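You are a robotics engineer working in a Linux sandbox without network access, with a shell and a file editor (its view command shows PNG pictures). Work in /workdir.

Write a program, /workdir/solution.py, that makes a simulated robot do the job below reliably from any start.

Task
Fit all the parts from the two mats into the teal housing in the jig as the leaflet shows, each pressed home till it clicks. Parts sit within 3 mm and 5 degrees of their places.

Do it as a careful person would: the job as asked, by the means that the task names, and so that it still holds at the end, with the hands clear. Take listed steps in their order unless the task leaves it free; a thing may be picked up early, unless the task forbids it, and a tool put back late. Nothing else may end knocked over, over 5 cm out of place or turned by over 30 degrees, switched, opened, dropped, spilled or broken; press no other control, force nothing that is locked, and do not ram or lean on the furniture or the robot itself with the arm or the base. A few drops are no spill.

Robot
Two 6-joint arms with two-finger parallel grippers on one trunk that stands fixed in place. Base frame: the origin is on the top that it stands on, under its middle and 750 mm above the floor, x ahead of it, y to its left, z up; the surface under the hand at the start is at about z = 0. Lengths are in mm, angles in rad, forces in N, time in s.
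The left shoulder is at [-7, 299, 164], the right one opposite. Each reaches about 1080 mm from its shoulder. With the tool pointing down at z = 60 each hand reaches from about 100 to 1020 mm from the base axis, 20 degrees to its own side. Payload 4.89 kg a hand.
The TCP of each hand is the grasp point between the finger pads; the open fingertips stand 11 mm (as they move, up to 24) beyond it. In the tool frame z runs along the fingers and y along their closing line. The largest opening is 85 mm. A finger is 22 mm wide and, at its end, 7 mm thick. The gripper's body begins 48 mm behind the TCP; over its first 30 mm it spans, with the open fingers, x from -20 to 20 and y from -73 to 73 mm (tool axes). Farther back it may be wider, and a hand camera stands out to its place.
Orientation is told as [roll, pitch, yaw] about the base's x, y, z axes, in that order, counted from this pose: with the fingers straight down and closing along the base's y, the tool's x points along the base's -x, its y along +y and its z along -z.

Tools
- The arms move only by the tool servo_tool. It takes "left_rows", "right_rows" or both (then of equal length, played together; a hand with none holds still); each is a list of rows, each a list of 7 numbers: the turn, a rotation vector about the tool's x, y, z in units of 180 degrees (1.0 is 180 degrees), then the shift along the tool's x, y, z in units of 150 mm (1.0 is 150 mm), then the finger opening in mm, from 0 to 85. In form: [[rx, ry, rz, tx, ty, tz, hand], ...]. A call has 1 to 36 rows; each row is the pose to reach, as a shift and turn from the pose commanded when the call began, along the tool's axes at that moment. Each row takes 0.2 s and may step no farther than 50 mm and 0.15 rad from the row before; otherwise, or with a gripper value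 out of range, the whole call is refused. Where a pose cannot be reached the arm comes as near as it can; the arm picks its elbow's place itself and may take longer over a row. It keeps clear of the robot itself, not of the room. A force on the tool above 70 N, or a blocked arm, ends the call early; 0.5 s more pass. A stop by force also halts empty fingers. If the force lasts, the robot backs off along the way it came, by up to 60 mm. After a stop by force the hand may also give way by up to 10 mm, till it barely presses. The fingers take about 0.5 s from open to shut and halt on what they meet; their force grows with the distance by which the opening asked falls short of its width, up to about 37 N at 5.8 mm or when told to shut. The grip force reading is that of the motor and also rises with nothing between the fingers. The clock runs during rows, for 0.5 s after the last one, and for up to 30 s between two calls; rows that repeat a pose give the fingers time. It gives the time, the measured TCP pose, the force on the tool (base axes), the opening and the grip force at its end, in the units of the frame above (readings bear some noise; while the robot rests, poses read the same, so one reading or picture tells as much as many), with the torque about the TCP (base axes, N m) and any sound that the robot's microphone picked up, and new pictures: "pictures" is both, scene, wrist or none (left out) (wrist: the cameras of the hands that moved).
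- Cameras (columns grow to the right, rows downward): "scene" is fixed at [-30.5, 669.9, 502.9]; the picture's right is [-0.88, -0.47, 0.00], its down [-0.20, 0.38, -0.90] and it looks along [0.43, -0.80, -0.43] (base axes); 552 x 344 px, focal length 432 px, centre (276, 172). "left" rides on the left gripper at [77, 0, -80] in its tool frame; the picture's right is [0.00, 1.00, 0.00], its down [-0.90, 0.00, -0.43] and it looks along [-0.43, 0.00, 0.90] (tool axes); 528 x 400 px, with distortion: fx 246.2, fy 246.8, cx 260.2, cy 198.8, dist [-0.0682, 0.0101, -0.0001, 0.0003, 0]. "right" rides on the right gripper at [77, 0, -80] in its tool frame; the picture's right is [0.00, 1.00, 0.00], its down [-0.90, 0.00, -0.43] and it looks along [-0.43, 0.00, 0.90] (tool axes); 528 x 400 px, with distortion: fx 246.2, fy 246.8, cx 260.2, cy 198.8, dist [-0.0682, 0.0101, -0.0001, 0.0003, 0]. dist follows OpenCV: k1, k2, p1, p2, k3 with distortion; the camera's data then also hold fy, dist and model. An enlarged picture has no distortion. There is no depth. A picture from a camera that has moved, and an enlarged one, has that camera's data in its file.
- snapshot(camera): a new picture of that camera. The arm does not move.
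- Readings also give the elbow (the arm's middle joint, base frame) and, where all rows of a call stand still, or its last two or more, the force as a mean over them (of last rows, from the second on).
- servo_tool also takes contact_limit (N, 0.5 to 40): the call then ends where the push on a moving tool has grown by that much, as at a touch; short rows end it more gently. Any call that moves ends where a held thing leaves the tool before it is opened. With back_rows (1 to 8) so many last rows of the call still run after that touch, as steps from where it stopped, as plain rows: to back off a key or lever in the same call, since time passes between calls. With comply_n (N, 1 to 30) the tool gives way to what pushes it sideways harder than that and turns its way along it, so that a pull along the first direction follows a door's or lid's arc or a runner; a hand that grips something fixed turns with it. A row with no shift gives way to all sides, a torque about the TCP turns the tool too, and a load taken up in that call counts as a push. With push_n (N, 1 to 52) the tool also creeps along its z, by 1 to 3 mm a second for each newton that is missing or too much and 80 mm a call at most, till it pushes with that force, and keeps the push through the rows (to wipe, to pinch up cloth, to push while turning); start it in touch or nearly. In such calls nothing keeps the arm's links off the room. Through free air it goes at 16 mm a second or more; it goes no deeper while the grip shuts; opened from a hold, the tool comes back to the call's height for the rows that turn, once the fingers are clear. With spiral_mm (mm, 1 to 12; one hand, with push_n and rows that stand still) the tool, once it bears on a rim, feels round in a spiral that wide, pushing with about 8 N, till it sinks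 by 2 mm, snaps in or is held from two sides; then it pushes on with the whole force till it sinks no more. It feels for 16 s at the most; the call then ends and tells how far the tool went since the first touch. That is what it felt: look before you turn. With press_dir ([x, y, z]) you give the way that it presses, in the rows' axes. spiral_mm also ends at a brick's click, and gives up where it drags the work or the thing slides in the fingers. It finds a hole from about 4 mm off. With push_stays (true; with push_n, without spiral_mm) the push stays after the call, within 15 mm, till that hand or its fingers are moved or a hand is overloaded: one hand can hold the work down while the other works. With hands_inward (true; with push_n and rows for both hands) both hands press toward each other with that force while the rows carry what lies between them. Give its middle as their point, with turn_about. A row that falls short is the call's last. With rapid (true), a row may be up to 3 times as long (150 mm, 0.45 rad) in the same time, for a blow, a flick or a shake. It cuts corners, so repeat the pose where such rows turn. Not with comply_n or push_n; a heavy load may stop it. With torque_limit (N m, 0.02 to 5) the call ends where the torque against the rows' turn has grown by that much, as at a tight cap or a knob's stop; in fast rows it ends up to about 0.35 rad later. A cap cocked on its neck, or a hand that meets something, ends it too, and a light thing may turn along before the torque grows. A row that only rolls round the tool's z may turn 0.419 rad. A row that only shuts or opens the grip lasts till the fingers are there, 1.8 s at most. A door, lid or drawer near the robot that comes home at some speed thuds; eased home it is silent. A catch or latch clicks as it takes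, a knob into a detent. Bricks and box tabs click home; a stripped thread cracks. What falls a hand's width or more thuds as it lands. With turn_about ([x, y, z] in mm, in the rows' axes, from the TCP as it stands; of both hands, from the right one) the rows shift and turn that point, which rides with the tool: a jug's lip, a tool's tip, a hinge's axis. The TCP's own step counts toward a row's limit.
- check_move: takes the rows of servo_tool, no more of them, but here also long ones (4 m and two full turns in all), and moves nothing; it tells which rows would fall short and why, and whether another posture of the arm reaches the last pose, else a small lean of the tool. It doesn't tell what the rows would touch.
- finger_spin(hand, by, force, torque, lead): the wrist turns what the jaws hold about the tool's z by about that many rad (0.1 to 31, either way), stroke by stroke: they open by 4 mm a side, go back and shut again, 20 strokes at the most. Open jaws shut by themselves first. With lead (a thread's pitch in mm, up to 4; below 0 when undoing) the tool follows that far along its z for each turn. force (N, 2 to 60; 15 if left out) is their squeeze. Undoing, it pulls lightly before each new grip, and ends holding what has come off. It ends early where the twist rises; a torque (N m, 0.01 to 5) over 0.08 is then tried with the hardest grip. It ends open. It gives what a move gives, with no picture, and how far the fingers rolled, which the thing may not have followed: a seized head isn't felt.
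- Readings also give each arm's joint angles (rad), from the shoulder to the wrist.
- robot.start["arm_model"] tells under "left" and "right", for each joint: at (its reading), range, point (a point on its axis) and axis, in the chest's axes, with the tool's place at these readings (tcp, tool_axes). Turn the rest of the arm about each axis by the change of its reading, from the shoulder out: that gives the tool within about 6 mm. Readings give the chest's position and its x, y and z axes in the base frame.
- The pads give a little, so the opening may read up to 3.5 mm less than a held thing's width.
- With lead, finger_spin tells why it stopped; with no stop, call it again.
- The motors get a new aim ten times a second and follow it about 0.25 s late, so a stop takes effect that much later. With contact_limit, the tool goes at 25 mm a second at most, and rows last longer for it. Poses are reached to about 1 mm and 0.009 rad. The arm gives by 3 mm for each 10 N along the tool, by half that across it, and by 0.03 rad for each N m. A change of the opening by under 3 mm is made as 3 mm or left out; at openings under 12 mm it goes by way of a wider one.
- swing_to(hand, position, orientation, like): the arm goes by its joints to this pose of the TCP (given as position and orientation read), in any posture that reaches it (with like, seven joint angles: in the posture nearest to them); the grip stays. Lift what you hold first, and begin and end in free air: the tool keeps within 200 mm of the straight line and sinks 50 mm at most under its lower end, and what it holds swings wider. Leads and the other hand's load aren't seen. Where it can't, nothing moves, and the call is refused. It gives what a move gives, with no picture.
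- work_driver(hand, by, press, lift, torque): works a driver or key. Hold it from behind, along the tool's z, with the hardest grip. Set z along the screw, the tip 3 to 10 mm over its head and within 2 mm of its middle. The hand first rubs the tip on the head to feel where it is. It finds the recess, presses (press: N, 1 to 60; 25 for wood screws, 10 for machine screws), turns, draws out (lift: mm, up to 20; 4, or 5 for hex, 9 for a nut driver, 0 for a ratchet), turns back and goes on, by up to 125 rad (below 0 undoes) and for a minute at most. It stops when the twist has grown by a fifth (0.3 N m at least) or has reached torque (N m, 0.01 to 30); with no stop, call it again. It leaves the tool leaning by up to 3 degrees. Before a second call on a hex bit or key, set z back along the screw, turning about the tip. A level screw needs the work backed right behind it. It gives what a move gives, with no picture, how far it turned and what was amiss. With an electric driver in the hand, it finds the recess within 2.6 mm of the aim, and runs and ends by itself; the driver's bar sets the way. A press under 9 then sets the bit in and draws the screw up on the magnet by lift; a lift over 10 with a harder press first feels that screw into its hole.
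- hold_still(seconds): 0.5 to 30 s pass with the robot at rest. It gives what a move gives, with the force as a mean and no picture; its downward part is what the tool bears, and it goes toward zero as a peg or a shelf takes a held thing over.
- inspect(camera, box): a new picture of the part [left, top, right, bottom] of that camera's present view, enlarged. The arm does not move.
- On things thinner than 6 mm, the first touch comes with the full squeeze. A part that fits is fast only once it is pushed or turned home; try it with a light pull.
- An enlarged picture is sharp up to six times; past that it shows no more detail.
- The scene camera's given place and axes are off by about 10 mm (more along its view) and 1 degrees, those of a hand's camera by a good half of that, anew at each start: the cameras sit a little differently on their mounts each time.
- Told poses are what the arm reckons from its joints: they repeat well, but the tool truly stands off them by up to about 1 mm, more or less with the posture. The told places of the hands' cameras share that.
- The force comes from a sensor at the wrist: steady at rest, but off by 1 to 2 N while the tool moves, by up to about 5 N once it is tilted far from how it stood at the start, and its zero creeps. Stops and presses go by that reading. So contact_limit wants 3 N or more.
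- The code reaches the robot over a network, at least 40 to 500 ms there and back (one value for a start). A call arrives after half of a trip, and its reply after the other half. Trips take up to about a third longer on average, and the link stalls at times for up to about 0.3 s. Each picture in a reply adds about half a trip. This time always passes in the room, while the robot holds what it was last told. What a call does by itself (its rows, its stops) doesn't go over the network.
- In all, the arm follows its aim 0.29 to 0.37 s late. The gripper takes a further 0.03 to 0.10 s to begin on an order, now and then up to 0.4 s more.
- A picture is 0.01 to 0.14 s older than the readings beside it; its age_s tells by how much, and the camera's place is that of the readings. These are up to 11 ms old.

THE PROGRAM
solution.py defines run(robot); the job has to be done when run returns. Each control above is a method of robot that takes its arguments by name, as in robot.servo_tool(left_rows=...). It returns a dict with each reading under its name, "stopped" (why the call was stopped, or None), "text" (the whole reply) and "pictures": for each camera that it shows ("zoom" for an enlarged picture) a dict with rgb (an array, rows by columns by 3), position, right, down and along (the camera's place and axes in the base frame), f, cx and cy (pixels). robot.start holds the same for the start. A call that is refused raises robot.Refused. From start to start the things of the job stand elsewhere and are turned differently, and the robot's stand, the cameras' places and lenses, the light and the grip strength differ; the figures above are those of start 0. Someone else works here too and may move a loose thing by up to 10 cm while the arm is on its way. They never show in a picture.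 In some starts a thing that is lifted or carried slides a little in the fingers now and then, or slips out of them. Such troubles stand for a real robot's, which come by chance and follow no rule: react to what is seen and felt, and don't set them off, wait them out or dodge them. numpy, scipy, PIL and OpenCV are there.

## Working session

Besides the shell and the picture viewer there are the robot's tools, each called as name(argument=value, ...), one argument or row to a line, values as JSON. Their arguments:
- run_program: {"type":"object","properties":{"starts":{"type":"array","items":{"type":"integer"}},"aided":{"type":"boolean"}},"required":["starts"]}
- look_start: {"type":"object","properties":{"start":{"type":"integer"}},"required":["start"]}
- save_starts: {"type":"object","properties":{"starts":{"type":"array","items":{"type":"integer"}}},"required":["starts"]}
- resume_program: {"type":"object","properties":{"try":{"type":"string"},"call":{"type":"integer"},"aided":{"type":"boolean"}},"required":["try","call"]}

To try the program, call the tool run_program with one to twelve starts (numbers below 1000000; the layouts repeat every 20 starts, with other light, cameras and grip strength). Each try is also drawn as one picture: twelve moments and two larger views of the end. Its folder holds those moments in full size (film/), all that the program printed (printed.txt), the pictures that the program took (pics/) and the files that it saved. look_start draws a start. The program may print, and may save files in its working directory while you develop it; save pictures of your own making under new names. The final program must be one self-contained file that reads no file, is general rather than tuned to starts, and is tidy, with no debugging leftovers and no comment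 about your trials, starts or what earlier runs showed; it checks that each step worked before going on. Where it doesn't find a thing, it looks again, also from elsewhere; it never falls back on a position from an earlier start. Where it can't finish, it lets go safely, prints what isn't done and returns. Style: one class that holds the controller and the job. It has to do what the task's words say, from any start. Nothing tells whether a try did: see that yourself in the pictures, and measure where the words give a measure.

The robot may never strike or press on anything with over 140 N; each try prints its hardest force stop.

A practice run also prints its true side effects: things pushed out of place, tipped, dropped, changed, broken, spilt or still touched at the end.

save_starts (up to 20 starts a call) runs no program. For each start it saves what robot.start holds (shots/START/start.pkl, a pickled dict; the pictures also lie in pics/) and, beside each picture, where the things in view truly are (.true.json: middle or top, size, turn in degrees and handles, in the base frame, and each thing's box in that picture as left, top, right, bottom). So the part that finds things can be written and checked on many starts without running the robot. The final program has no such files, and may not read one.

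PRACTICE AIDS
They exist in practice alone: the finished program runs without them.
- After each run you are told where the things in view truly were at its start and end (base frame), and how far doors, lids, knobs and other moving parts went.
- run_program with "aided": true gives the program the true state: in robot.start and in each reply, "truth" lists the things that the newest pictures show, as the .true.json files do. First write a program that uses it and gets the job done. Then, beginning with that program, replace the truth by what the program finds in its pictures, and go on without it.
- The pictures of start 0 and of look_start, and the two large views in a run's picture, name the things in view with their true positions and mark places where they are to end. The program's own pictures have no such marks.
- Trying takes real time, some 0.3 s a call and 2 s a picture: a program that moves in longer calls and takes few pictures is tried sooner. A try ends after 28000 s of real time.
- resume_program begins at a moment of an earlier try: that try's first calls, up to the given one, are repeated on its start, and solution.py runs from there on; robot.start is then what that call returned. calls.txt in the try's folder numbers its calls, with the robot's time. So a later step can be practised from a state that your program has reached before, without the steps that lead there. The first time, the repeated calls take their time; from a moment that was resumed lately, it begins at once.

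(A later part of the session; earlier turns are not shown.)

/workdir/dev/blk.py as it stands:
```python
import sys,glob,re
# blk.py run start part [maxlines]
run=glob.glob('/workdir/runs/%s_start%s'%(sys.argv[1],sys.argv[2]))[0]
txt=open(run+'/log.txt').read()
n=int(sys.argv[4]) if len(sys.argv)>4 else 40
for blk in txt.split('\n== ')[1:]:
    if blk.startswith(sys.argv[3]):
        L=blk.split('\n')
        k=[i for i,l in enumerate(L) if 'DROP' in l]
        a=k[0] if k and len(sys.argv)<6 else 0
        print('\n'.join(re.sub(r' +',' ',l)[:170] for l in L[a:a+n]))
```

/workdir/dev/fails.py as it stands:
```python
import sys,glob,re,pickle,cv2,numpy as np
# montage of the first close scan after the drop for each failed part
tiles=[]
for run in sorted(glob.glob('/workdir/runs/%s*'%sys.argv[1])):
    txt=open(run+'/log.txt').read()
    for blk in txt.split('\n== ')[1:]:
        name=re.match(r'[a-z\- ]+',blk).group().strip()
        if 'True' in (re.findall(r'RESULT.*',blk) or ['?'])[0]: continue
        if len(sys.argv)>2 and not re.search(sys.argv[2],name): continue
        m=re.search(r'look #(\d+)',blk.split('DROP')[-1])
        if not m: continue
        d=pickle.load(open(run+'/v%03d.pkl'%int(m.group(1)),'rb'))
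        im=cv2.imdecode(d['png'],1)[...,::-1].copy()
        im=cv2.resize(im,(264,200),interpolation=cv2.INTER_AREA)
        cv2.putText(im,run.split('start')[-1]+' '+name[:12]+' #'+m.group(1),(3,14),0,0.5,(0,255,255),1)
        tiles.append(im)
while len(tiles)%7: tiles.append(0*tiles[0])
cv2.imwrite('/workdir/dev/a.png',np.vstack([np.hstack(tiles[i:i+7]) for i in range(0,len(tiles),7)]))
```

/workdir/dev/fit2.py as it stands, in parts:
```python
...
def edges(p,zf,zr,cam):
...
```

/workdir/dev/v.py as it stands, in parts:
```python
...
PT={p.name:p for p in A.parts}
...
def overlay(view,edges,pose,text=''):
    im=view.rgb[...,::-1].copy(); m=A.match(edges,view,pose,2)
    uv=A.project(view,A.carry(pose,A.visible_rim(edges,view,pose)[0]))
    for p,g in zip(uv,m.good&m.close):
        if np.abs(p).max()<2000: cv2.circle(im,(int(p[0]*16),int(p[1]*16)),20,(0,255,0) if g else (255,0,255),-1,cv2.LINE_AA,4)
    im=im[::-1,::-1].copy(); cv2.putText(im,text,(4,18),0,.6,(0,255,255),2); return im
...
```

```bash
cd /workdir && python3 dev/drops.py 037 all | grep OK | awk 'length>75' | cut -c1-230; grep -h aside runs/037*/log.txt | head -40
```

```text
  charging board OK @242,-121c116 |P.67 L.95#37 A.95 z0.2 w28 b3.9 g28.1/28 rel L1 pre L.93
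  mainboard OK @365,-99c178 |P.61 L.99#48 A.98 z6.7 w26 b3.4 g26.0/25 rel L.99 pre L1
  wide-angle camera OK @383,19c241 |P.69 L1#59 A.98 z4.0 w14 b4.0 g14.0/25 rel L1 pre L1
  main camera OK @375,-46c300 |P.70 L.98#70 A.81 z10.3 w18 b4.1 g17.9/28 rel L1 pre L.99
  earpiece OK @400,-1c374 |P.80 L1#81 A.97 z0.8 w10 b2.0 g6.0/0 |P.83 L1 A.98 z0.7 w18 b2.4 g11.3/1 LEFT |P.84 L1 A.95 z1.0 w10 b2.2 g5.3/1 |P.81 L1 A.00 z0.6 w18 b2.5 g12.0/0 LEFT |P.83 L1 A.98 z0.7 w18 b2.6 g17.9
  selfie camera OK @372,-86c519 |P.68 L1#116 A.91 z15.1 w11 b4.6 g10.8/24 rel L1 pre L1
  headphone socket OK @382,-5c587 |P.79 L1#127 A.86 z0.5 w8 b4.1 g8.1/33 rel L1 pre L1
  loudspeaker OK @238,-24c1607 |P.83 L1#244 A.93 z0.5 w16 b4.2 g16.1/27 rel L1 pre L1
  aerial OK @279,-92c1681 |P.69 L1#255 A.97 z0.7 w33 b4.0 g32.9/25 rel L1 pre L.99
  side key OK @328,-137c1740 |P.74 L1#266 A.00 z0.0 w34 b3.8 g34.0/25 rel L1 pre L1
  shield can OK @408,-206c1797 |P.75 L1#277 A.00 z11.3 w12 b3.0 g12.0/21 rel L1 pre L.91
  card reader OK @382,-129c1855 |P.63 L.76#288 L.92 A.94 z-0.6 w16 b2.8 g16.1/24 rel L.92 pre L.86
  battery OK @311,-21c1917 |P.68 L.98#300 A.97 z1.3 w73 b4.6 g72.9/23 rel L1 pre L1
  charging coil OK @336,82c1985 |P.82 L.97#311 A.85 z11.3 w44 b4.0 g43.9/15 rel L.92 pre L.91
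  link board OK @309,-137c2047 |P.73 L.66#322 L.61 L.61 L.93 A.86 z3.2 w9 b1.4 g6.4/0 |P.73 L.68 L.66 L.57 L.59 L.64 L.57 L.66 L.66 L.66 L.89 A.00 z-1.0 w9 b0.6 LEFT g6.0/0 |P.73 L.63 L.68 L.59 L.50 L.95 A.89 z0.8 w9
  short cover OK @348,-149c2629 |P.88 L1#477 A.88 z1.6 w19 b2.7 g19.1/15 rel L.99 pre L1
  long cover OK @245,98c2691 |P.70 L.96#488 A.95 z9.4 w62 b4.3 g62.3/16 LEFT |P.80 L.91 A.96 z8.4 w62 b5.1 g62.1/17 LEFT |P.70 L.80 A.96 z9.3 w20 b3.6 g20.5/16 rel L1 pre L1
  charging board OK @246,-135c114 |P.69 L1#37 A.96 z18.3 w28 b4.3 g28.1/17 rel L.95 pre L.92
  mainboard OK @369,-175c176 |P.66 L.99#48 A.94 z2.7 w26 b4.0 g25.9/17 rel L1 pre L.97
  wide-angle camera OK @357,-9c244 |P.51 L.86#59 A.64 z2.6 w14 b-5.0 |P.46 L1 A.67 z-5.9 w14 b-4.0 |P.46 L1 A.82 z2.8 w14 b3.6 g14.0/20 |P.64 L1 A.94 z-0.2 w14 b4.0 g14.0/16 |P.66 L1 A.93 z0.4 w14 b4.0 g14.0/20 |P.66 L1 A.9
  main camera OK @366,11c471 |P.76 L1#106 A.95 z11.3 w18 b3.5 g18.1/17 rel L.99 pre L1
  earpiece OK @375,-49c533 |P.81 L.98#117 A.97 z-0.1 w10 b4.2 g10.0/27 rel L.97 pre L.95
  selfie camera OK @374,-113c609 |P.70 L1#130 A.85 z0.2 w11 b4.3 g10.8/24 rel L1 pre L1
  headphone socket OK @363,-105c674 |P.78 L1#141 A.94 z0.1 w15 b4.2 g14.9/17 rel L1 pre L1
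  buzzer OK @255,-95c740 |P.69 L.98#152 A.00 z-0.1 w10 b4.4 g10.0/27 rel L1 pre L1
  aerial OK @329,-285c1981 |P.73 L1#243 A.00 z11.0 w12 b4.1 g12.4/20 rel L1 pre L1
  side key OK @324,-267c2040 |P.77 L1#254 A.88 z3.4 w34 b3.8 g34.0/19 rel L.92 pre L.96
  shield can OK @422,-333c2098 |P.77 L1#265 A.00 z3.0 w12 b3.1 g12.4/18 rel L.95 pre L.89
  card reader OK @393,-225c2161 |P.71 L.94#276 A.82 z2.9 w17 b3.1 g17.3/18 rel L.94 pre L.94
  battery OK @294,-73c2223 |P.69 L.98#287 A.93 z1.7 w73 b4.3 g72.9/17 rel L.94 pre L.96
  charging coil OK @279,63c2293 |P.82 L1#298 A.86 z7.6 w44 b4.3 g44.0/9 rel L.93 pre L.89
  link board OK @301,-147c2364 |P.71 L.66#309 L.68 L.59 L.61 L.61 L.66 L.59 L.55 L.77 L.59 L.73 L.64 L.73 L.70 L1 A.00 z1.1 w9 b3.7 g8.9/32 |P.79 L.89 A.98 z10.8 w9 b4.0 g8.9/8 rel L.91 pre L.89
  short cover OK @285,-334c2510 |P.88 L.99#340 A.00 z3.0 w42 b2.5 g40.8/6 rel L1 pre L.99
  long cover OK @211,-38c2575 |P.79 L.94#351 A.91 z7.5 w62 b4.3 g62.1/12 rel L.99 pre L1
  charging board OK @220,-19c119 |P.70 L1#37 A.90 z0.6 w39 b-5.3 |P.70 L.99 A.96 z0.5 w28 b4.2 g28.1/12 rel L.98 pre L1
  mainboard OK @352,-82c194 |P.69 L1#54 A.99 z6.6 w26 b4.5 g25.9/13 rel L1 pre L1
  wide-angle camera OK @373,95c258 |P.69 L1#65 A.97 z0.5 w14 b4.6 g14.0/14 rel L1 pre L1
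  main camera OK @399,141c318 |P.55 L1#76 A.75 z2.2 w18 b6.7 g18.4/13 |P.70 L.92 A.91 z0.9 w18 b3.7 g18.1/13 rel L.98 pre L1
  selfie camera OK @414,140c693 |P.72 L1#173 A.89 z3.5 w11 b4.4 g10.8/12 rel L1 pre L.98
  headphone socket OK @386,67c756 |P.82 L1#184 A.88 z0.8 w8 b4.1 g8.1/19 rel L1 pre L1
  buzzer OK @243,151c822 |P.73 L1#195 A.80 z3.0 w16 b4.1 g15.9/13 rel L1 pre L1
  loudspeaker OK @239,51c890 |P.82 L1#206 A.94 z0.1 w16 b4.0 g15.9/13 rel L.93 pre L1
  aerial OK @274,-82c954 |P.78 L1#217 A.00 z12.8 w33 b2.0 g29.2/1 LEFT |P.79 L1 A.93 z12.4 w12 b5.5 g12.4/14 rel L1 pre L1
  card reader OK @350,-121c2462 |P.77 L.94#439 A.94 z11.4 w16 b3.9 g16.5/13 rel L.94 pre L.91
  battery OK @300,32c2526 |P.62 L.97#450 A.99 z9.6 w73 b4.0 g72.9/11 rel L.99 pre L.99
  charging coil OK @324,100c2586 |P.80 L1#461 A.86 z0.4 w40 b0.3 g38.3/3 rel L.98 pre L.93
  short cover OK @322,-64c2866 |P.91 L.97#552 A.99 z2.8 w19 b1.7 g18.4/6 rel L.96 sli L.99 pre L.99
  long cover OK @234,228c2938 |P.77 L.97#564 A.94 z9.1 w62 b4.2 g62.1/9 rel L.99 pre L1
  charging board OK @246,-103c111 |P.70 L.95#37 A.09 |P.69 L.95 A.82 z-0.0 w39 b4.2 g38.9/20 rel L.94 pre L.96
  mainboard OK @403,-154c187 |P.66 L1#54 A.96 z11.4 w26 b4.4 g26.0/21 rel L1 pre L1
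  wide-angle camera OK @368,-26c256 |P.46 L.86#65 L.95 A.86 z0.2 w14 b5.5 g14.1/21 |P.34 L.91 A.82 z-0.1 w14 b5.3 g14.1/21 |P.34 L.86 A.86 z0.3 w14 b4.8 g14.1/21 |P.36 L.93 A.96 z1.4 w14 b8.1 g14.1/21 |P.37 L1 A.36 |P.35 L.
  main camera OK @389,-28c644 |P.67 L.93#131 A.86 z0.1 w18 b3.6 g18.1/18 rel L1 pre L1
  earpiece OK @407,-7c709 |P.82 L1#142 A.98 z0.1 w10 b4.0 g10.1/22 rel L1 pre L1
  selfie camera OK @425,63c772 |P.75 L1#153 A.89 z3.7 w11 b4.2 g10.7/20 rel L1 pre L1
  headphone socket OK @391,69c828 |P.92 L1#164 A.84 z16.7 w8 b4.7 g8.0/21 rel L1 pre L1
  loudspeaker OK @255,-5c1232 |P.85 L1#284 A.94 z3.1 w16 b4.4 g16.0/21 rel L1 pre L1
  aerial OK @328,-169c1302 |P.76 L1#295 A.97 z12.2 w33 b2.0 g32.8/17 rel L.97 pre L1
  side key OK @348,-199c1361 |P.74 L1#306 A.97 z3.5 w34 b4.0 g34.0/20 rel L.96 pre L.98
  shield can OK @427,-202c1420 |P.74 L1#317 A.00 z2.9 w20 b2.9 g19.9/18 rel L1 pre L.86
  card reader OK @380,-108c1480 |P.64 L.83#328 A.92 z0.6 w16 b3.3 g16.0/16 rel L.94 pre L.91
  battery OK @325,-25c1557 |P.68 L.97#339 A.97 z1.5 w73 b4.4 g72.9/17 rel L1 pre L1
  charging coil OK @357,86c1628 |P.85 L1#350 A.84 z8.3 w44 b4.4 g44.1/15 rel L.89 pre L.89
  link board OK @300,-97c1689 |P.77 L.89#361 A.00 z-0.8 w9 b2.1 g8.8/13 rel L.86 pre L.89
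  short cover OK @372,-97c1750 |P.76 L.95#372 A.00 z7.4 w19 b4.5 g19.1/10 rel L.97 pre L.99
  long cover OK @264,146c1816 |P.86 L1#383 A.99 z10.9 w20 b4.2 g20.4/9 rel L1 pre L1
  charging board OK @238,-51c113 |P.74 L.96#37 A.97 z6.1 w28 b4.6 g28.1/17 rel L.94 pre L.94
  mainboard OK @355,-31c175 |P.56 L.99#48 A.00 z9.9 w26 b4.0 g26.1/16 rel L1 pre L1
  wide-angle camera OK @353,4c239 |P.65 L1#59 A.91 z-0.6 w14 b4.7 g13.9/16 rel L.99 pre L.99
  main camera OK @390,44c300 |P.64 L.57#70 L.96 A.97 z0.1 w18 b4.2 g18.0/16 rel L1 pre L1
  earpiece OK @392,27c361 |P.83 L1#82 A.95 z-0.1 w10 b4.3 g9.9/16 rel L1 pre L.98
  selfie camera OK @406,177c419 |P.69 L1#93 A.95 z2.9 w11 b4.1 g11.3/22 rel L1 pre L1
  headphone socket OK @377,41c475 |P.82 L1#104 A.94 z0.1 w8 b4.1 g8.1/33 rel L1 pre L1 sli pre L1
  buzzer OK @250,48c560 |P.68 L.83#116 A.93 z1.7 w10 b2.4 g9.9/18 rel L1 pre L.98
  loudspeaker OK @238,72c617 |P.78 L.94#127 A.97 z7.7 w16 b4.2 g15.9/16 rel L1 pre L1
  aerial OK @286,-186c680 |P.76 L1#138 A.99 z3.6 w33 b4.2 g32.8/17 rel L.98 pre L.99
  side key OK @288,-157c739 |P.46 L1#149 A.97 z3.6 w34 b3.8 g33.9/16 |P.37 L1 A.00 z0.7 w12 b3.2 g12.5/16 |P.76 L1 A.98 z0.8 w34 LEFT b4.1 g33.9/17 rel L.96 pre L.99
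  shield can OK @362,-57c864 |P.74 L1#172 A.00 z0.7 w12 b-0.0 g8.1/0 |P.77 L1 A.91 z1.2 w20 b3.4 g20.0/15 rel L1 pre L1
  card reader OK @364,-103c944 |P.75 L.94#189 A.86 z3.2 w17 b3.1 g17.1/17 rel L.94 pre L.94
  battery OK @312,29c1005 |P.65 L.99#200 A.99 z0.8 w73 b4.0 g72.8/16 rel L.95 pre L1
  charging coil OK @325,98c1065 |P.82 L1#211 A.98 z9.9 w44 b4.6 g44.1/9 rel L.94 pre L.94
  link board OK @277,-107c1130 |P.78 L.98#222 A.98 z6.1 w9 b3.0 g9.3/14 rel L.86 sli L.95 sli L.86 pre L.89
  short cover OK @378,-29c1211 |P.77 L.65#235 L.72 L.53 L.64 L.56 L.68 L.56 L.92 A.91 z7.8 w19 b3.8 g19.1/9 rel L.99 pre L1
  long cover OK @239,26c1302 |P.79 L1#253 A.97 z1.8 w20 b3.7 g20.3/8 rel L1 pre L1
  charging board OK @237,-154c114 |P.67 L1#37 A.95 z1.0 w28 b4.2 g27.9/18 rel L1 pre L1
  mainboard OK @353,-130c182 |P.57 L.99#48 A.00 z7.7 w26 b4.0 g26.0/14 rel L1 pre L1
  wide-angle camera OK @360,-74c247 |P.66 L1#59 A.14 |P.73 L1 A.93 z-0.0 w14 b5.4 g13.9/17 rel L1 pre L1
  main camera OK @385,-25c333 |P.75 L1#76 A.98 z10.9 w18 b4.5 g18.0/15 rel L1 pre L1
  earpiece OK @391,-50c400 |P.79 L1#87 A.93 z2.9 w10 b4.4 g9.9/16 rel L.98 pre L1
  headphone socket OK @370,-35c1109 |P.86 L1#278 A.00 z3.9 w8 b4.7 g8.1/17 rel L1 pre L1
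  buzzer OK @236,-10c1176 |P.75 L1#289 A.87 z3.1 w16 b4.1 g16.1/15 rel L1 pre L1
  loudspeaker OK @224,-35c1246 |P.83 L1#300 A.97 z3.1 w16 b4.3 g16.1/14 rel L1 pre L1
  aerial OK @282,-181c1311 |P.72 L1#311 A.95 z0.3 w33 b4.1 g32.9/17 rel L.93 pre L1
  side key OK @307,-243c1375 |P.76 L1#322 A.98 z3.6 w34 b4.0 g34.1/17 rel L.99 pre L1
  shield can OK @382,-345c1443 |P.76 L1#333 A.00 z3.1 w20 b3.2 g20.1/16 rel L1 pre L1
  charging board OK @245,-84c110 |P.69 L.86#37 A.97 z5.6 w28 b4.8 g27.9/20 rel L.99 pre L.94
  mainboard OK @354,-80c195 |P.56 L.97#48 A.00 z8.3 w26 b4.2 g26.0/20 rel L1 pre L1
  wide-angle camera OK @379,41c260 |P.70 L1#59 A.88 z19.3 w14 b4.4 g14.1/20 rel L1 pre L.99
  main camera OK @375,-46c325 |P.64 L.93#70 A.83 z0.5 w18 b4.0 g18.1/20 rel L1 pre L1
  earpiece OK @389,-22c397 |P.82 L1#81 A.97 z0.8 w10 b4.5 g10.1/21 rel L1 pre L1
  headphone socket OK @360,67c1533 |P.84 L1#186 A.72 z3.5 w8 b4.2 g8.0/31 rel L1 pre L1
  buzzer OK @256,-44c1590 |P.68 L1#197 A.72 z0.1 w10 b4.1 g10.1/23 rel L1 pre L1
  loudspeaker OK @229,-2c1656 |P.83 L1#208 A.93 z3.1 w16 b4.0 g16.0/20 rel L1 pre L1
  aerial OK @290,-115c1728 |P.73 L1#219 A.96 z0.5 w33 b3.7 g32.8/17 rel L1 pre L1
  side key OK @323,-156c1786 |P.76 L.98#230 A.89 z12.4 w34 b4.0 g34.0/21 rel L.98 pre L1
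  card reader OK @396,-212c2191 |P.69 L1#325 L1 L1 L.94 A.94 z3.2 w16 b3.1 g16.0/18 rel L.92 pre L.92
  battery OK @308,35c2259 |P.76 L.91#339 A.97 z11.3 w73 b4.2 g72.9/20 rel L.97 pre L1
  charging coil OK @317,125c2323 |P.81 L1#350 A.79 z9.0 w44 b4.4 g44.1/11 rel L.95 sli L.91 pre L.89
  short cover OK @378,-80c2766 |P.88 L.99#471 A.00 z19.7 w42 b5.1 g42.0/13 rel L.95 sli L1 pre L1
  long cover OK @235,26c2838 |P.79 L1#483 A.95 z3.5 w62 b3.5 g61.1/8 rel L1 pre L1
  charging board OK @244,-122c115 |P.68 L.94#37 A.91 z0.0 w39 b4.5 g38.7/19 rel L1 pre L1
  mainboard OK @354,-81c177 |P.56 L.95#48 A.99 z7.8 w26 b4.3 g25.9/16 rel L1 pre L1
  wide-angle camera OK @352,23c246 |P.62 L1#59 A.91 z0.5 w14 b4.5 g14.1/17 rel L1 pre L1
  main camera OK @371,23c312 |P.64 L.92#70 A.94 z0.3 w18 b4.2 g17.9/19 rel L1 pre L1
  selfie camera OK @375,-87c636 |P.70 L.97#160 A.88 z19.6 w11 b4.6 g11.2/22 rel L.98 pre L1
  headphone socket OK @363,-32c700 |P.78 L.88#171 A.92 z-0.1 w15 b4.1 g14.7/16 rel L1 pre L1
  buzzer OK @209,26c765 |P.55 L1#183 A.00 z3.6 w16 b5.0 g16.0/20 |P.75 L.91 A.78 z-1.1 w10 b1.0 g4.5/0 |P.72 L.93 A.87 z0.1 w10 b1.7 g6.1/0 |P.72 L.94 A.89 z-0.1 w16 b2.1 g11.5/0 |P.71 L.93 A.87 z-0.2 w16 b1.9 g1
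  loudspeaker OK @229,-26c937 |P.81 L1#224 A.90 z3.9 w16 b4.6 g16.0/19 rel L.96 pre L.94
  aerial OK @328,-199c1010 |P.72 L1#235 L1 L1 L.95 A.99 z3.4 w33 b4.0 g32.8/17 rel L.99 pre L1
  side key OK @326,-115c1080 |P.71 L1#249 A.95 z0.1 w34 b4.0 g33.9/16 rel L.98 pre L.97
  shield can OK @353,-85c1138 |P.66 L1#260 A.98 z12.7 w20 b3.9 g20.0/19 rel L.91 pre L.98
  short cover OK @378,-80c4122 |P.83 L1#724 A.00 z18.5 w42 b-4.7 |P.87 L1 A.87 z17.7 w19 b2.3 g16.8/0 |P.87 L.96 A.00 z18.1 w42 b-5.7 |P.87 L.97 A.92 z17.6 w19 b3.3 g19.2/7 rel L.96 pre L.99
  long cover OK @211,14c4239 |P.85 L.99#753 A.00 z10.9 w62 b4.4 g62.1/10 rel L1 pre L1
  charging board OK @218,-17c118 |P.69 L1#37 A.94 z7.7 w28 b4.2 g28.0/24 rel L.94 pre L.95
  mainboard OK @359,-49c176 |P.62 L.98#48 A.99 z7.7 w26 b4.3 g26.0/22 rel L1 pre L1
  wide-angle camera OK @406,160c245 |P.61 L1#59 A.92 z3.5 w14 b5.2 g14.0/24 rel L1 pre L.99
  main camera OK @375,53c304 |P.62 L.95#70 A.92 z-0.1 w18 b4.2 g17.9/23 rel L.99 pre L1
  earpiece OK @389,51c367 |P.76 L1#81 A.95 z0.0 w10 b4.2 g10.1/25 rel L1 pre L1
  selfie camera OK @431,177c430 |P.62 L1#93 A.95 z3.0 w11 b4.2 g10.9/23 rel L.95 pre L1
  headphone socket OK @398,175c489 |P.84 L1#104 A.94 z3.1 w8 b4.0 g8.1/25 rel L1 pre L.98
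  buzzer OK @254,129c555 |P.72 L1#115 A.98 z2.8 w10 b4.2 g10.1/27 rel L1 pre L1
  loudspeaker OK @239,52c619 |P.73 L.97#126 A.96 z0.3 w16 b4.4 g16.0/26 rel L1 pre L1
  aerial OK @280,5c682 |P.42 L.94#137 A.00 z2.6 w12 b3.1 g12.9/24 |P.50 L1 A.79 z0.1 w33 b3.7 g32.8/23 |P.59 L.93 A.95 z-0.8 w33 b3.7 g32.8/21 rel L1 pre L.98
  side key OK @295,-59c808 |P.76 L1#160 A.98 z3.4 w34 b4.4 g33.9/21 rel L.96 pre L.98
  shield can OK @353,13c869 |P.78 L1#171 A.00 z10.2 w20 b3.7 g19.9/23 rel L1 sli L1 pre L1
  card reader OK @346,-146c944 |P.75 L.94#183 A.94 z11.7 w16 b4.3 g16.0/24 rel L.94 pre L.85
  battery OK @307,54c1007 |P.70 L.93#194 A.97 z5.6 w73 b4.1 g72.8/24 rel L1 pre L1
  charging coil OK @350,182c1066 |P.81 L1#205 A.85 z10.8 w44 b3.2 g44.0/12 rel L.96 pre L.88
  short cover OK @320,-17c1409 |P.80 L.97#296 A.91 z8.1 w19 b4.1 g19.3/15 rel L.97 pre L.97
  long cover OK @242,76c1467 |P.68 L.55#307 L.46 L.42 L.82 A.99 z5.2 w20 b4.0 g20.4/12 rel L1 pre L1
  charging board OK @211,-36c120 |P.69 L.95#37 A.92 z1.8 w28 b3.8 g27.9/13 rel L1 pre L.99
  mainboard OK @354,-72c181 |P.68 L1#48 A.98 z6.7 w26 b4.3 g26.0/13 rel L1 pre L1
  wide-angle camera OK @385,135c244 |P.65 L1#59 A.00 z2.8 w14 b4.9 g13.9/14 rel L1 pre L1
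  earpiece OK @379,30c455 |P.75 L.98#118 A.95 z19.0 w10 b4.1 g9.9/14 rel L1 pre L1
  selfie camera OK @372,13c511 |P.67 L.89#129 A.97 z19.0 w11 b4.1 g11.2/13 rel L.98 pre L1
  headphone socket OK @355,254c571 |P.90 L1#140 A.98 z2.5 w15 b4.4 g14.9/13 rel L1 pre L1
  buzzer OK @246,108c646 |P.79 L1#155 A.87 z2.4 w10 b4.2 g9.9/14 rel L1 pre L1
  loudspeaker OK @230,96c706 |P.83 L1#166 A.96 z3.0 w16 b4.6 g16.1/14 rel L1 pre L1
  aerial OK @272,-101c772 |P.76 L1#177 A.99 z3.1 w33 b4.1 g32.9/13 rel L.97 pre L1
  side key OK @281,-107c836 |P.78 L1#188 A.97 z3.5 w34 b3.9 g34.1/13 rel L.99 pre L1
  shield can OK @360,-72c893 |P.79 L1#199 A.00 z3.2 w20 b4.1 g20.1/15 rel L1 pre L1
  card reader OK @355,-58c955 |P.73 L.92#210 A.94 z1.7 w16 b3.0 g16.1/14 rel L.94 pre L.94
  battery OK @299,33c1015 |P.65 L.98#221 A.99 z9.9 w73 b4.2 g73.2/13 rel L.99 pre L1
  charging coil OK @302,38c1078 |P.70 L.87#232 A.89 z18.4 w44 b4.2 g44.0/8 rel L.93 pre L.93
  link board OK @293,-17c1140 |P.75 L.93#243 A.00 z-0.5 w9 b1.0 g8.1/3 rel L.84 sli L.89 pre L.89
  short cover OK @212,-167c1216 |P.82 L1#255 A.00 z8.1 w42 b5.6 g41.9/9 rel L1 pre L1
  long cover OK @229,237c1288 |P.84 L1#266 A.00 z11.7 w62 b4.6 g62.0/9 rel L1 pre L1
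  charging board OK @259,-65c119 |P.69 L.94#37 A.94 z2.7 w28 b4.5 g28.1/15 rel L.96 pre L.95
  mainboard OK @424,-79c177 |P.66 L1#48 A.97 z10.4 w46 b4.7 g46.0/15 rel L1 pre L1
  main camera OK @374,54c500 |P.66 L.99#139 A.91 z0.1 w18 b4.7 g18.0/15 rel L1 pre L1
  earpiece OK @397,207c561 |P.80 L1#150 A.97 z3.9 w10 b4.4 g10.0/17 rel L1 pre L1
  headphone socket OK @338,292c1141 |P.88 L1#259 A.00 z3.5 w15 b4.4 g14.8/15 rel L1 pre L1
  buzzer OK @234,147c1205 |P.78 L1#270 A.87 z3.2 w16 b4.5 g15.9/15 rel L1 pre L1
  loudspeaker OK @235,71c1271 |P.83 L1#281 A.97 z1.1 w16 b4.3 g15.9/14 rel L1 pre L.99
  aerial OK @280,7c1337 |P.71 L1#292 A.96 z0.3 w33 b-5.9 |P.70 L1 A.96 z-0.1 w33 b3.5 g32.8/15 rel L.97 pre L1
  side key OK @319,6c1419 |P.80 L1#309 A.97 z9.6 w34 b4.3 g34.0/15 rel L.96 pre L.97
  card reader OK @402,-47c2547 |P.66 L.86#460 A.94 z1.5 w16 b5.0 g15.9/15 rel L.94 pre L.91
  battery OK @297,119c2614 |P.73 L.95#471 A.96 z6.8 w73 b4.2 g72.8/15 rel L.98 pre L1
  charging coil OK @300,38c2675 |P.71 L.90#482 A.90 z19.7 w44 b4.7 g44.0/8 rel L.99 pre L1
  link board OK @321,-36c2742 |P.73 L.89#493 A.00 z-0.8 w9 b1.1 g7.6/3 rel L.86 pre L.89
  short cover OK @371,-3c2800 |P.77 L1#504 A.00 z-0.1 w19 b1.7 g18.4/5 rel L.97 pre L.97
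  long cover OK @238,80c2860 |P.70 L.95#515 A.00 z5.5 w20 b4.6 g20.4/8 rel L1 pre L1
  charging board OK @238,-139c110 |P.67 L.95#37 A.82 z-0.2 w39 b4.6 g39.4/14 rel L.95 pre L.96
  mainboard OK @352,-81c176 |P.64 L1#48 A.00 z19.3 w26 b4.2 g26.1/12 rel L1 pre L.99
  wide-angle camera OK @401,74c240 |P.69 L1#59 A.97 z2.5 w14 b3.9 g14.0/11 rel L1 pre L1
  main camera OK @373,-45c303 |P.61 L.55#70 L.54 L1 A.75 z0.3 w18 b3.1 g17.9/11 |P.65 L.87 A.92 z-0.6 w18 b4.1 g17.9/11 rel L1 pre L1
  earpiece OK @408,58c406 |P.79 L1#89 A.97 z2.6 w10 b4.4 g10.1/12 rel L1 pre L1
  headphone socket OK @377,-6c885 |P.84 L1#235 A.92 z0.2 w8 b4.1 g8.2/12 rel L1 pre L1
  buzzer OK @254,-22c955 |P.65 L1#246 A.00 z-0.3 w10 b4.0 g10.1/13 rel L1 pre L.98
  loudspeaker OK @249,13c1022 |P.83 L1#257 A.94 z2.3 w16 b4.3 g16.0/13 rel L.96 pre L1
  aerial OK @311,-157c1085 |P.75 L1#268 A.96 z3.1 w33 b4.3 g32.8/13 rel L1 pre L.99
  side key OK @330,-179c1144 |P.47 L1#279 L1 A.54 |P.43 L1 A.46 |P.41 L1 A.79 z0.5 w34 b-5.0 |P.30 L1 A.68 z3.7 w34 b4.5 g33.9/11 |P.74 L1 A.98 z0.3 w34 b3.9 g33.9/13 rel L.96 pre L.94
  shield can OK @353,-84c1282 |P.75 L.98#315 A.00 z17.5 w20 b5.2 g19.9/13 rel L1 pre L.95
  card reader OK @411,-235c1347 |P.68 L1#326 L1 L1 L.94 A.94 z2.4 w16 b3.3 g16.0/14 rel L.92 pre L.94
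  battery OK @299,-64c1415 |P.65 L.97#340 A.99 z18.7 w73 b4.1 g72.9/11 rel L1 pre L1
  charging coil OK @308,-39c1481 |P.79 L1#351 A.84 z4.9 w44 b4.2 g44.1/8 rel L.90 pre L.89
  link board OK @295,-179c1587 |P.75 L.70#374 L.66 L.66 L1 A.86 z3.1 w9 b2.8 g9.0/7 rel L.98 pre L.86
  short cover OK @333,-189c1660 |P.89 L.90#388 A.00 z10.8 w19 b3.5 g19.1/5 LEFT |P.85 L.90 A.00 z9.1 w19 b3.8 g19.1/8 rel L.97 sli L.99 pre L.97
  long cover OK @237,-69c1762 |P.67 L.54#406 L.62 L.57 L.90 A.97 z19.1 w62 b4.7 g62.0/7 rel L1 pre L1
  aside [200.1   4.7  63.4] -66.92 22.97 c711
  aside [ 154.9 -113.1   19.7] -65.20 66.18 c310
  aside [ 153.7 -111.3   19.9] 48.41 66.18 c842
  aside [ 154.3 -111.5   51.9] 49.22 65.89 c2446
  aside [363.6 -67.7  19.9] -84.63 66.18 c347
  aside [363.6 -66.8  19.9] -84.51 66.06 c544
  aside [363.6 -66.6  33.5] 72.56 65.44 c573
  aside [363.2 -66.8  20. ] -47.59 66.00 c1062
  aside [363.5 -67.4  34.3] 72.28 65.89 c1284
  aside [166.4 -68.3  19.9] -60.91 66.01 c292
  aside [166.2 -66.9  20.1] 51.62 66.00 c322
  aside [166.  -67.1  20.2] 51.68 66.12 c377
  aside [165.7 -67.2  20. ] 52.20 65.89 c402
  aside [166.1 -67.3  20.1] 51.57 66.18 c443
  aside [166.  -67.   20.3] 51.80 65.72 c581
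  aside [167.1 -14.3  19.5] 56.18 65.89 c765
  aside [166.2 -15.   21.8] 56.67 65.89 c794
  aside [167.3 -76.7  21.8] 51.20 66.01 c677
  aside [167.1 -75.5  21.3] 50.66 66.19 c2020
  aside [167.1 -75.9  19.9] 50.94 65.98 c2046
  aside [ 227.  -104.1  105.4] 26.13 33.98 c2485
  aside [330.9  27.5  28.3] -39.52 65.63 c789
  aside [331.3  27.7  20. ] 43.77 66.10 c1368
  aside [166.3  33.6  29.8] 60.10 65.89 c714
  aside [166.7  33.4  19.6] -54.60 65.78 c745
  aside [266.4 -66.3  25.7] -52.60 65.70 c696
  aside [266.8 -66.6  32.9] 40.22 65.49 c729
  aside [267.1 -66.4  33.6] 39.83 66.01 c777
  aside [267.1 -65.4  33.2] 39.88 65.65 c1512
  aside [ 227. -173.   31.] 29.07 65.64 c337
  aside [ 227.6 -172.9   30.9] 29.09 65.87 c1223
```

View /workdir/runs/037_start5/film.png

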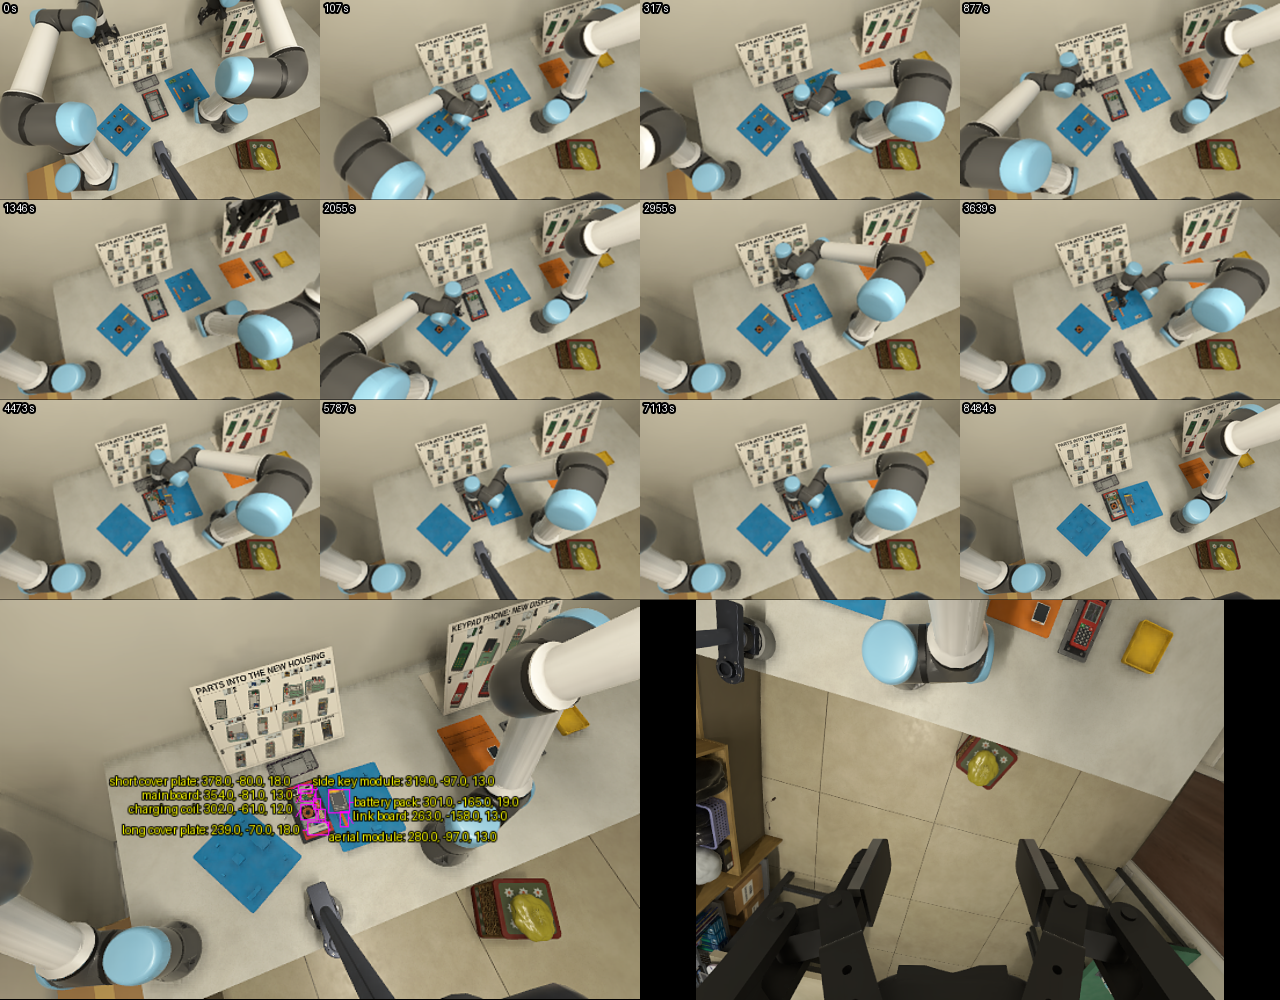

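```bash
cd /workdir && cat dev/multi.py; python3 dev/fails.py 037
```

```text
# python3 dev/multi.py cols scale [raw] run:pic run:pic ...
exec(open('/workdir/dev/v.py').read())
cols=int(sys.argv[1]); sc=float(sys.argv[2]); ims=[]; raw='raw' in sys.argv
for a in sys.argv[3:]:
    if a=='raw': continue
    r,ns=a.split(':')
    run=sorted(glob.glob('/workdir/runs/%s'%r))[0]
    for n in ns.split(','):
        v=vload(f'{run}/v{int(n):03d}.pkl')
        ims.append(overlay(v,PT[v.part].edges[:1] if raw else PT[v.part].edges,v.pose,f'{r[-2:]}:{v.number} {v.part} {v.share:.2f}'))
sheet(ims,cols,scale=sc)
```

View /workdir/dev/a.png

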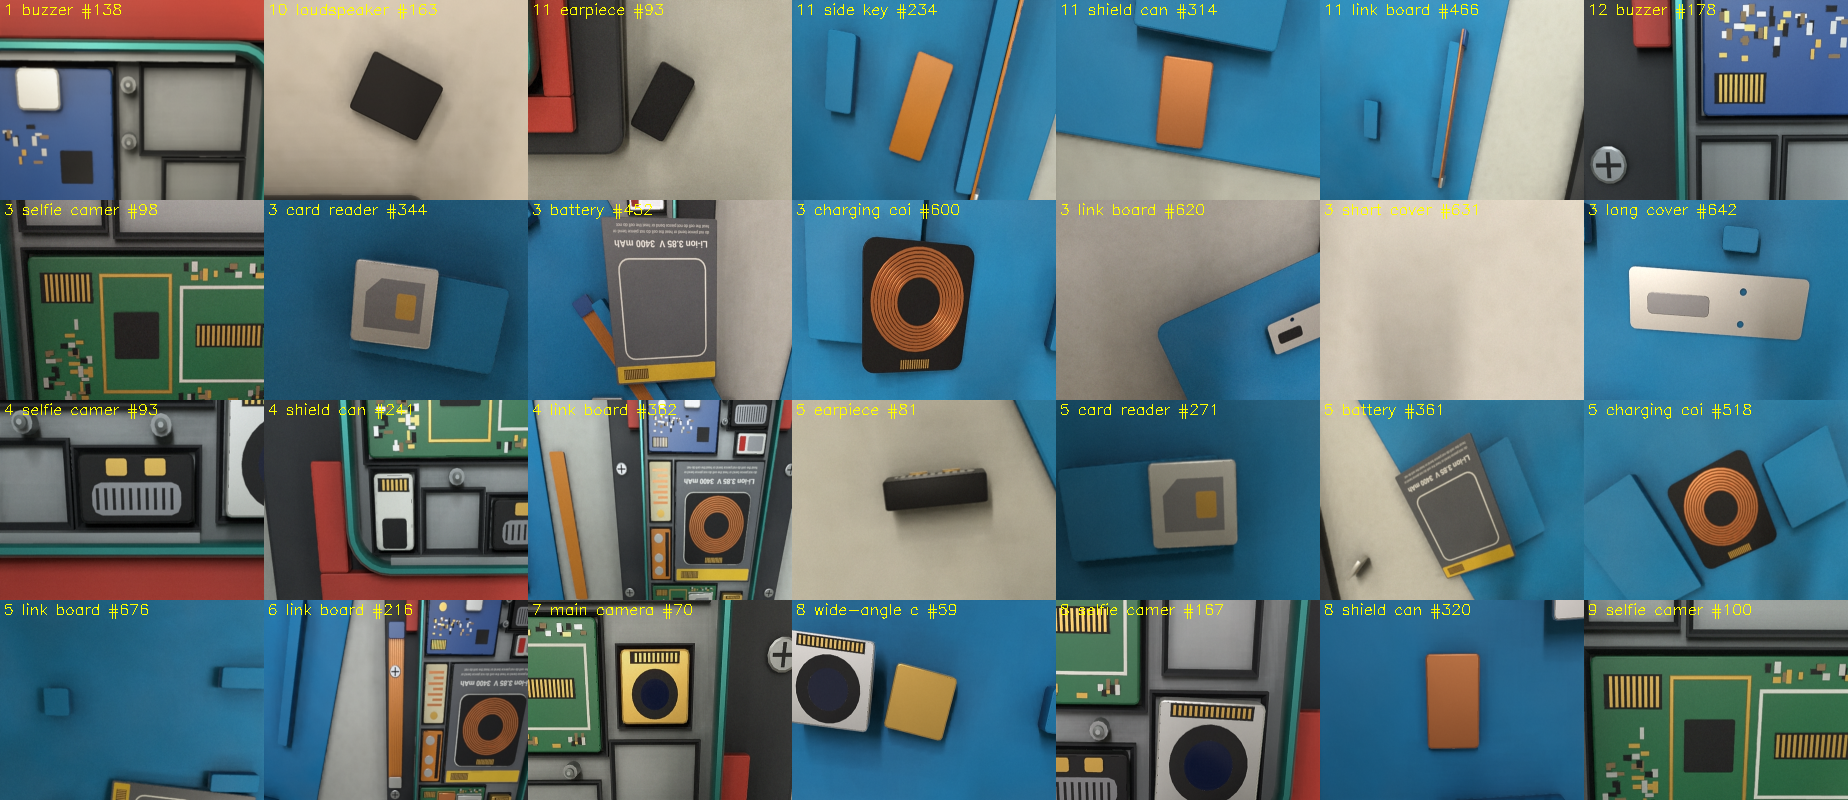

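```bash
cd /workdir && python3 - <<'EOF'
s=open('dev/multi.py').read()
s=s.replace("ims.append(overlay(v,PT[v.part].edges[:1] if raw else PT[v.part].edges,","E=PT[v.part].edges if getattr(v,'up','top')=='top' else [f for f in PT[v.part].faces if np.allclose(f.size,v.size)][0].edges\n        ims.append(overlay(v,E[:1] if raw else E,")
s=s.replace("{v.part} {v.share:.2f}","{v.part[:9]} {getattr(v,\"up\",\"\")} {v.share:.2f}")
open('dev/multi.py','w').write(s)
EOF
for a in "11 side" "11 shield" "8 shield" "8 wide" "12 buzzer" "8 selfie"; do echo "## $a"; python3 dev/blk.py 037 $a 60 | grep -E 'look|again|aside|grip|support' | awk '($1!="look" || $4>0.77)' | head -12 | cut -c1-90; done
```

```text
## 11 side
 look #234 c1042 1.00 [ 265.09 -148.28 6.48] deg[ -0.3 -1.2 -18.9]
 again #235 c1049 0.88 [ 264.81 -148.13 6.56] deg[ -1.4 0. -18.8]
 support 3.54 -0.18 0.17 0.00
 grip 34.00 12.10 [1.8, 1.6, -0.4] c1053
 aside [363.2 -66.8 20. ] -47.59 66.00 c1062
 look #240 c1080 0.96 [349.12 -46.75 11.9 ] deg[-10.5 24.8 41.1]
 again #241 c1085 0.38 [351.23 -47.31 8.16] deg[-13.3 22.2 39.3]
 look #246 c1094 0.96 [348.74 -46.56 12.3 ] deg[-10.9 24.3 40.7]
 again #247 c1099 0.42 [350.84 -47.04 8.68] deg[-13.4 21.3 38.8]
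 look #252 c1108 0.92 [348.92 -46.42 12.2 ] deg[-10.9 25. 40.6]
 again #253 c1113 0.46 [350.65 -45.39 10.35] deg[-14.6 21.4 38.8]
## 11 shield
 look #314 c1269 1.00 [ 367.09 -162.63 5.32] deg[-2.4 -0.9 -7. ]
 again #315 c1274 0.68 [ 366.82 -162.67 6.1 ] deg[-0.1 -0.1 -7.1]
 support 3.18 0.18 0.19 0.00
 grip 11.90 13.90 [-1.5, -2.5, 0.9] c1278
 aside [363.5 -67.4 34.3] 72.28 65.89 c1284
 look #327 c1327 0.82 [283.14 1.14 19.7 ] deg[ 0. 51.7 0.3]
 again #328 c1332 0.61 [282.43 1.12 22. ] deg[ 0.5 50.9 0.5]
## 8 shield
 look #320 c1497 1.00 [ 422.06 -153.25 5.2 ] deg[ 0.4 -1.8 0.3]
 again #321 c1502 1.00 [ 422.01 -153.43 5.47] deg[0. 0. 0.3]
 support 2.65 0.02 0.20 0.00
 grip 12.00 18.70 [-0.9, -1.7, 2.6] c1506
 aside [267.1 -65.4 33.2] 39.88 65.65 c1512
 look #333 c1552 0.80 [271.49 4.38 24.38] deg[-5.6 6.2 -0.4]
 again #334 c1557 0.86 [272.38 3.16 20.1 ] deg[-0.3 1.3 0.6]
 support 15.96 -4.58 1.26 0.00
 grip 8.00 0.00 [0.2, -0.8, 1.6] c1561
 look #343 c1584 0.84 [254.01 59.35 4.08] deg[-3.3 5.2 90.2]
 again #344 c1589 0.77 [253.79 59.7 -0.1 ] deg[-3.1 3.4 89.9]
 support 3.56 -0.17 2.18 0.00
## 8 wide
 look #59 c252 1.00 [379.76 195.51 7. ] deg[ -2.8 0.3 -12.9]
 again #60 c257 0.57 [379.96 197.39 9.59] deg[ -2.9 1.3 -11. ]
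 look #65 c266 1.00 [379.29 195.3 9.35] deg[ 0.7 0.7 -12.8]
 again #66 c271 1.00 [379.04 195.31 10.22] deg[ -0.4 0.1 -13. ]
 support 3.92 -0.53 0.17 0.00
 grip 8.40 0.10 [0.2, -0.6, 4.1] c275
 look #71 c286 0.93 [379.45 193.65 8.46] deg[-34. 17.6 -51.5]
 again #72 c291 0.93 [379.82 193.72 10.54] deg[-31.2 17.4 -50.6]
 support 5.65 -2.26 1.08 34.50
 look #77 c303 0.93 [377.62 192.42 7.65] deg[ -1.9 -6.3 -53.6]
 again #78 c308 0.71 [377.3 192.46 9.67] deg[ -0.2 -0.3 -53.3]
 support 3.55 -0.16 0.33 0.00
## 12 buzzer
 look #190 c942 0.78 [266.91 26.35 9.94] deg[ 0.6 -0.3 -91. ]
 look #191 c945 0.83 [263. 27.38 20.68] deg[ 4. -4.5 -94.4]
 again #192 c950 0.73 [261.96 26.45 14.58] deg[ 5.6 5.9 -98.1]
 support 2.53 0.74 0.19 0.00
 look #199 c971 1.00 [266.73 22.7 8.56] deg[ 39.9 33.8 -83.5]
 look #205 c988 1.00 [266.45 22.49 9.37] deg[ 46.2 40.1 -80.8]
 look #212 c1008 1.00 [266.68 22.82 9.08] deg[ 40.4 34.3 -83.8]
 look #218 c1025 1.00 [266.64 22.34 9.33] deg[ 47.1 39.8 -81.3]
 look #226 c1048 0.83 [266.78 26.28 9.68] deg[ 2. -10.9 -91.5]
 again #227 c1053 0.55 [267.88 27.21 -0.37] deg[ -1. -0.9 -93.7]
 look #234 c1068 1.00 [266.94 23.13 8.69] deg[ 37.3 34.2 -83.2]
 look #240 c1085 1.00 [266.68 26.26 9.93] deg[ 10.6 7.3 -90.2]
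## 8 selfie
 look #173 c664 1.00 [424.56 168.41 5.11] deg[-47.4 4.3 -4.4]
 again #174 c669 1.00 [424.38 167.31 11. ] deg[-37.2 3.2 -4.6]
 support 1.05 -0.66 1.51 37.37
 grip 10.80 19.80 [-13.1, 0.8, 22.4] c690
 aside [266.4 -66.3 25.7] -52.60 65.70 c696
 look #180 c713 1.00 [256.47 -49.51 9.09] deg[-47. 23.4 -50.5]
 again #181 c718 1.00 [254.9 -50.67 16.57] deg[-41.2 20.5 -51.4]
 support 2.42 0.26 1.71 44.40
 grip 10.80 21.00 [0.1, -0.8, 3.1] c723
 aside [266.8 -66.6 32.9] 40.22 65.49 c729
 look #186 c739 0.96 [217.12 -89.7 -0.95] deg[ 46.4 -8.9 -15.1]
 again #187 c744 0.71 [215.97 -91.94 1.23] deg[ 47. -7.6 -15.4]
```

```bash
cd /workdir && python3 dev/multi.py 6 0.55 037_start11:234,235,240,241,314,315 037_start8:59,60,65,71,77,173,174,180,186 037_start12:190,191,199 037_start11:93,94 037_start1:148,149 037_start10:170,171
```

```text
Traceback (most recent call last):
  File "/workdir/dev/multi.py", line 9, in <module>
    v=vload(f'{run}/v{int(n):03d}.pkl')
  File "<string>", line 8, in vload
FileNotFoundError: [Errno 2] No such file or directory: '/workdir/runs/037_start1/v148.pkl'
```

```bash
cd /workdir && python3 dev/multi.py 6 0.55 037_start11:234,235,240,241,314,315 037_start8:59,60,65,71,77,173,174,180,186 037_start12:190,191,199 037_start11:93,94 037_start10:163,164,169,170
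```

```text
(no output)
```

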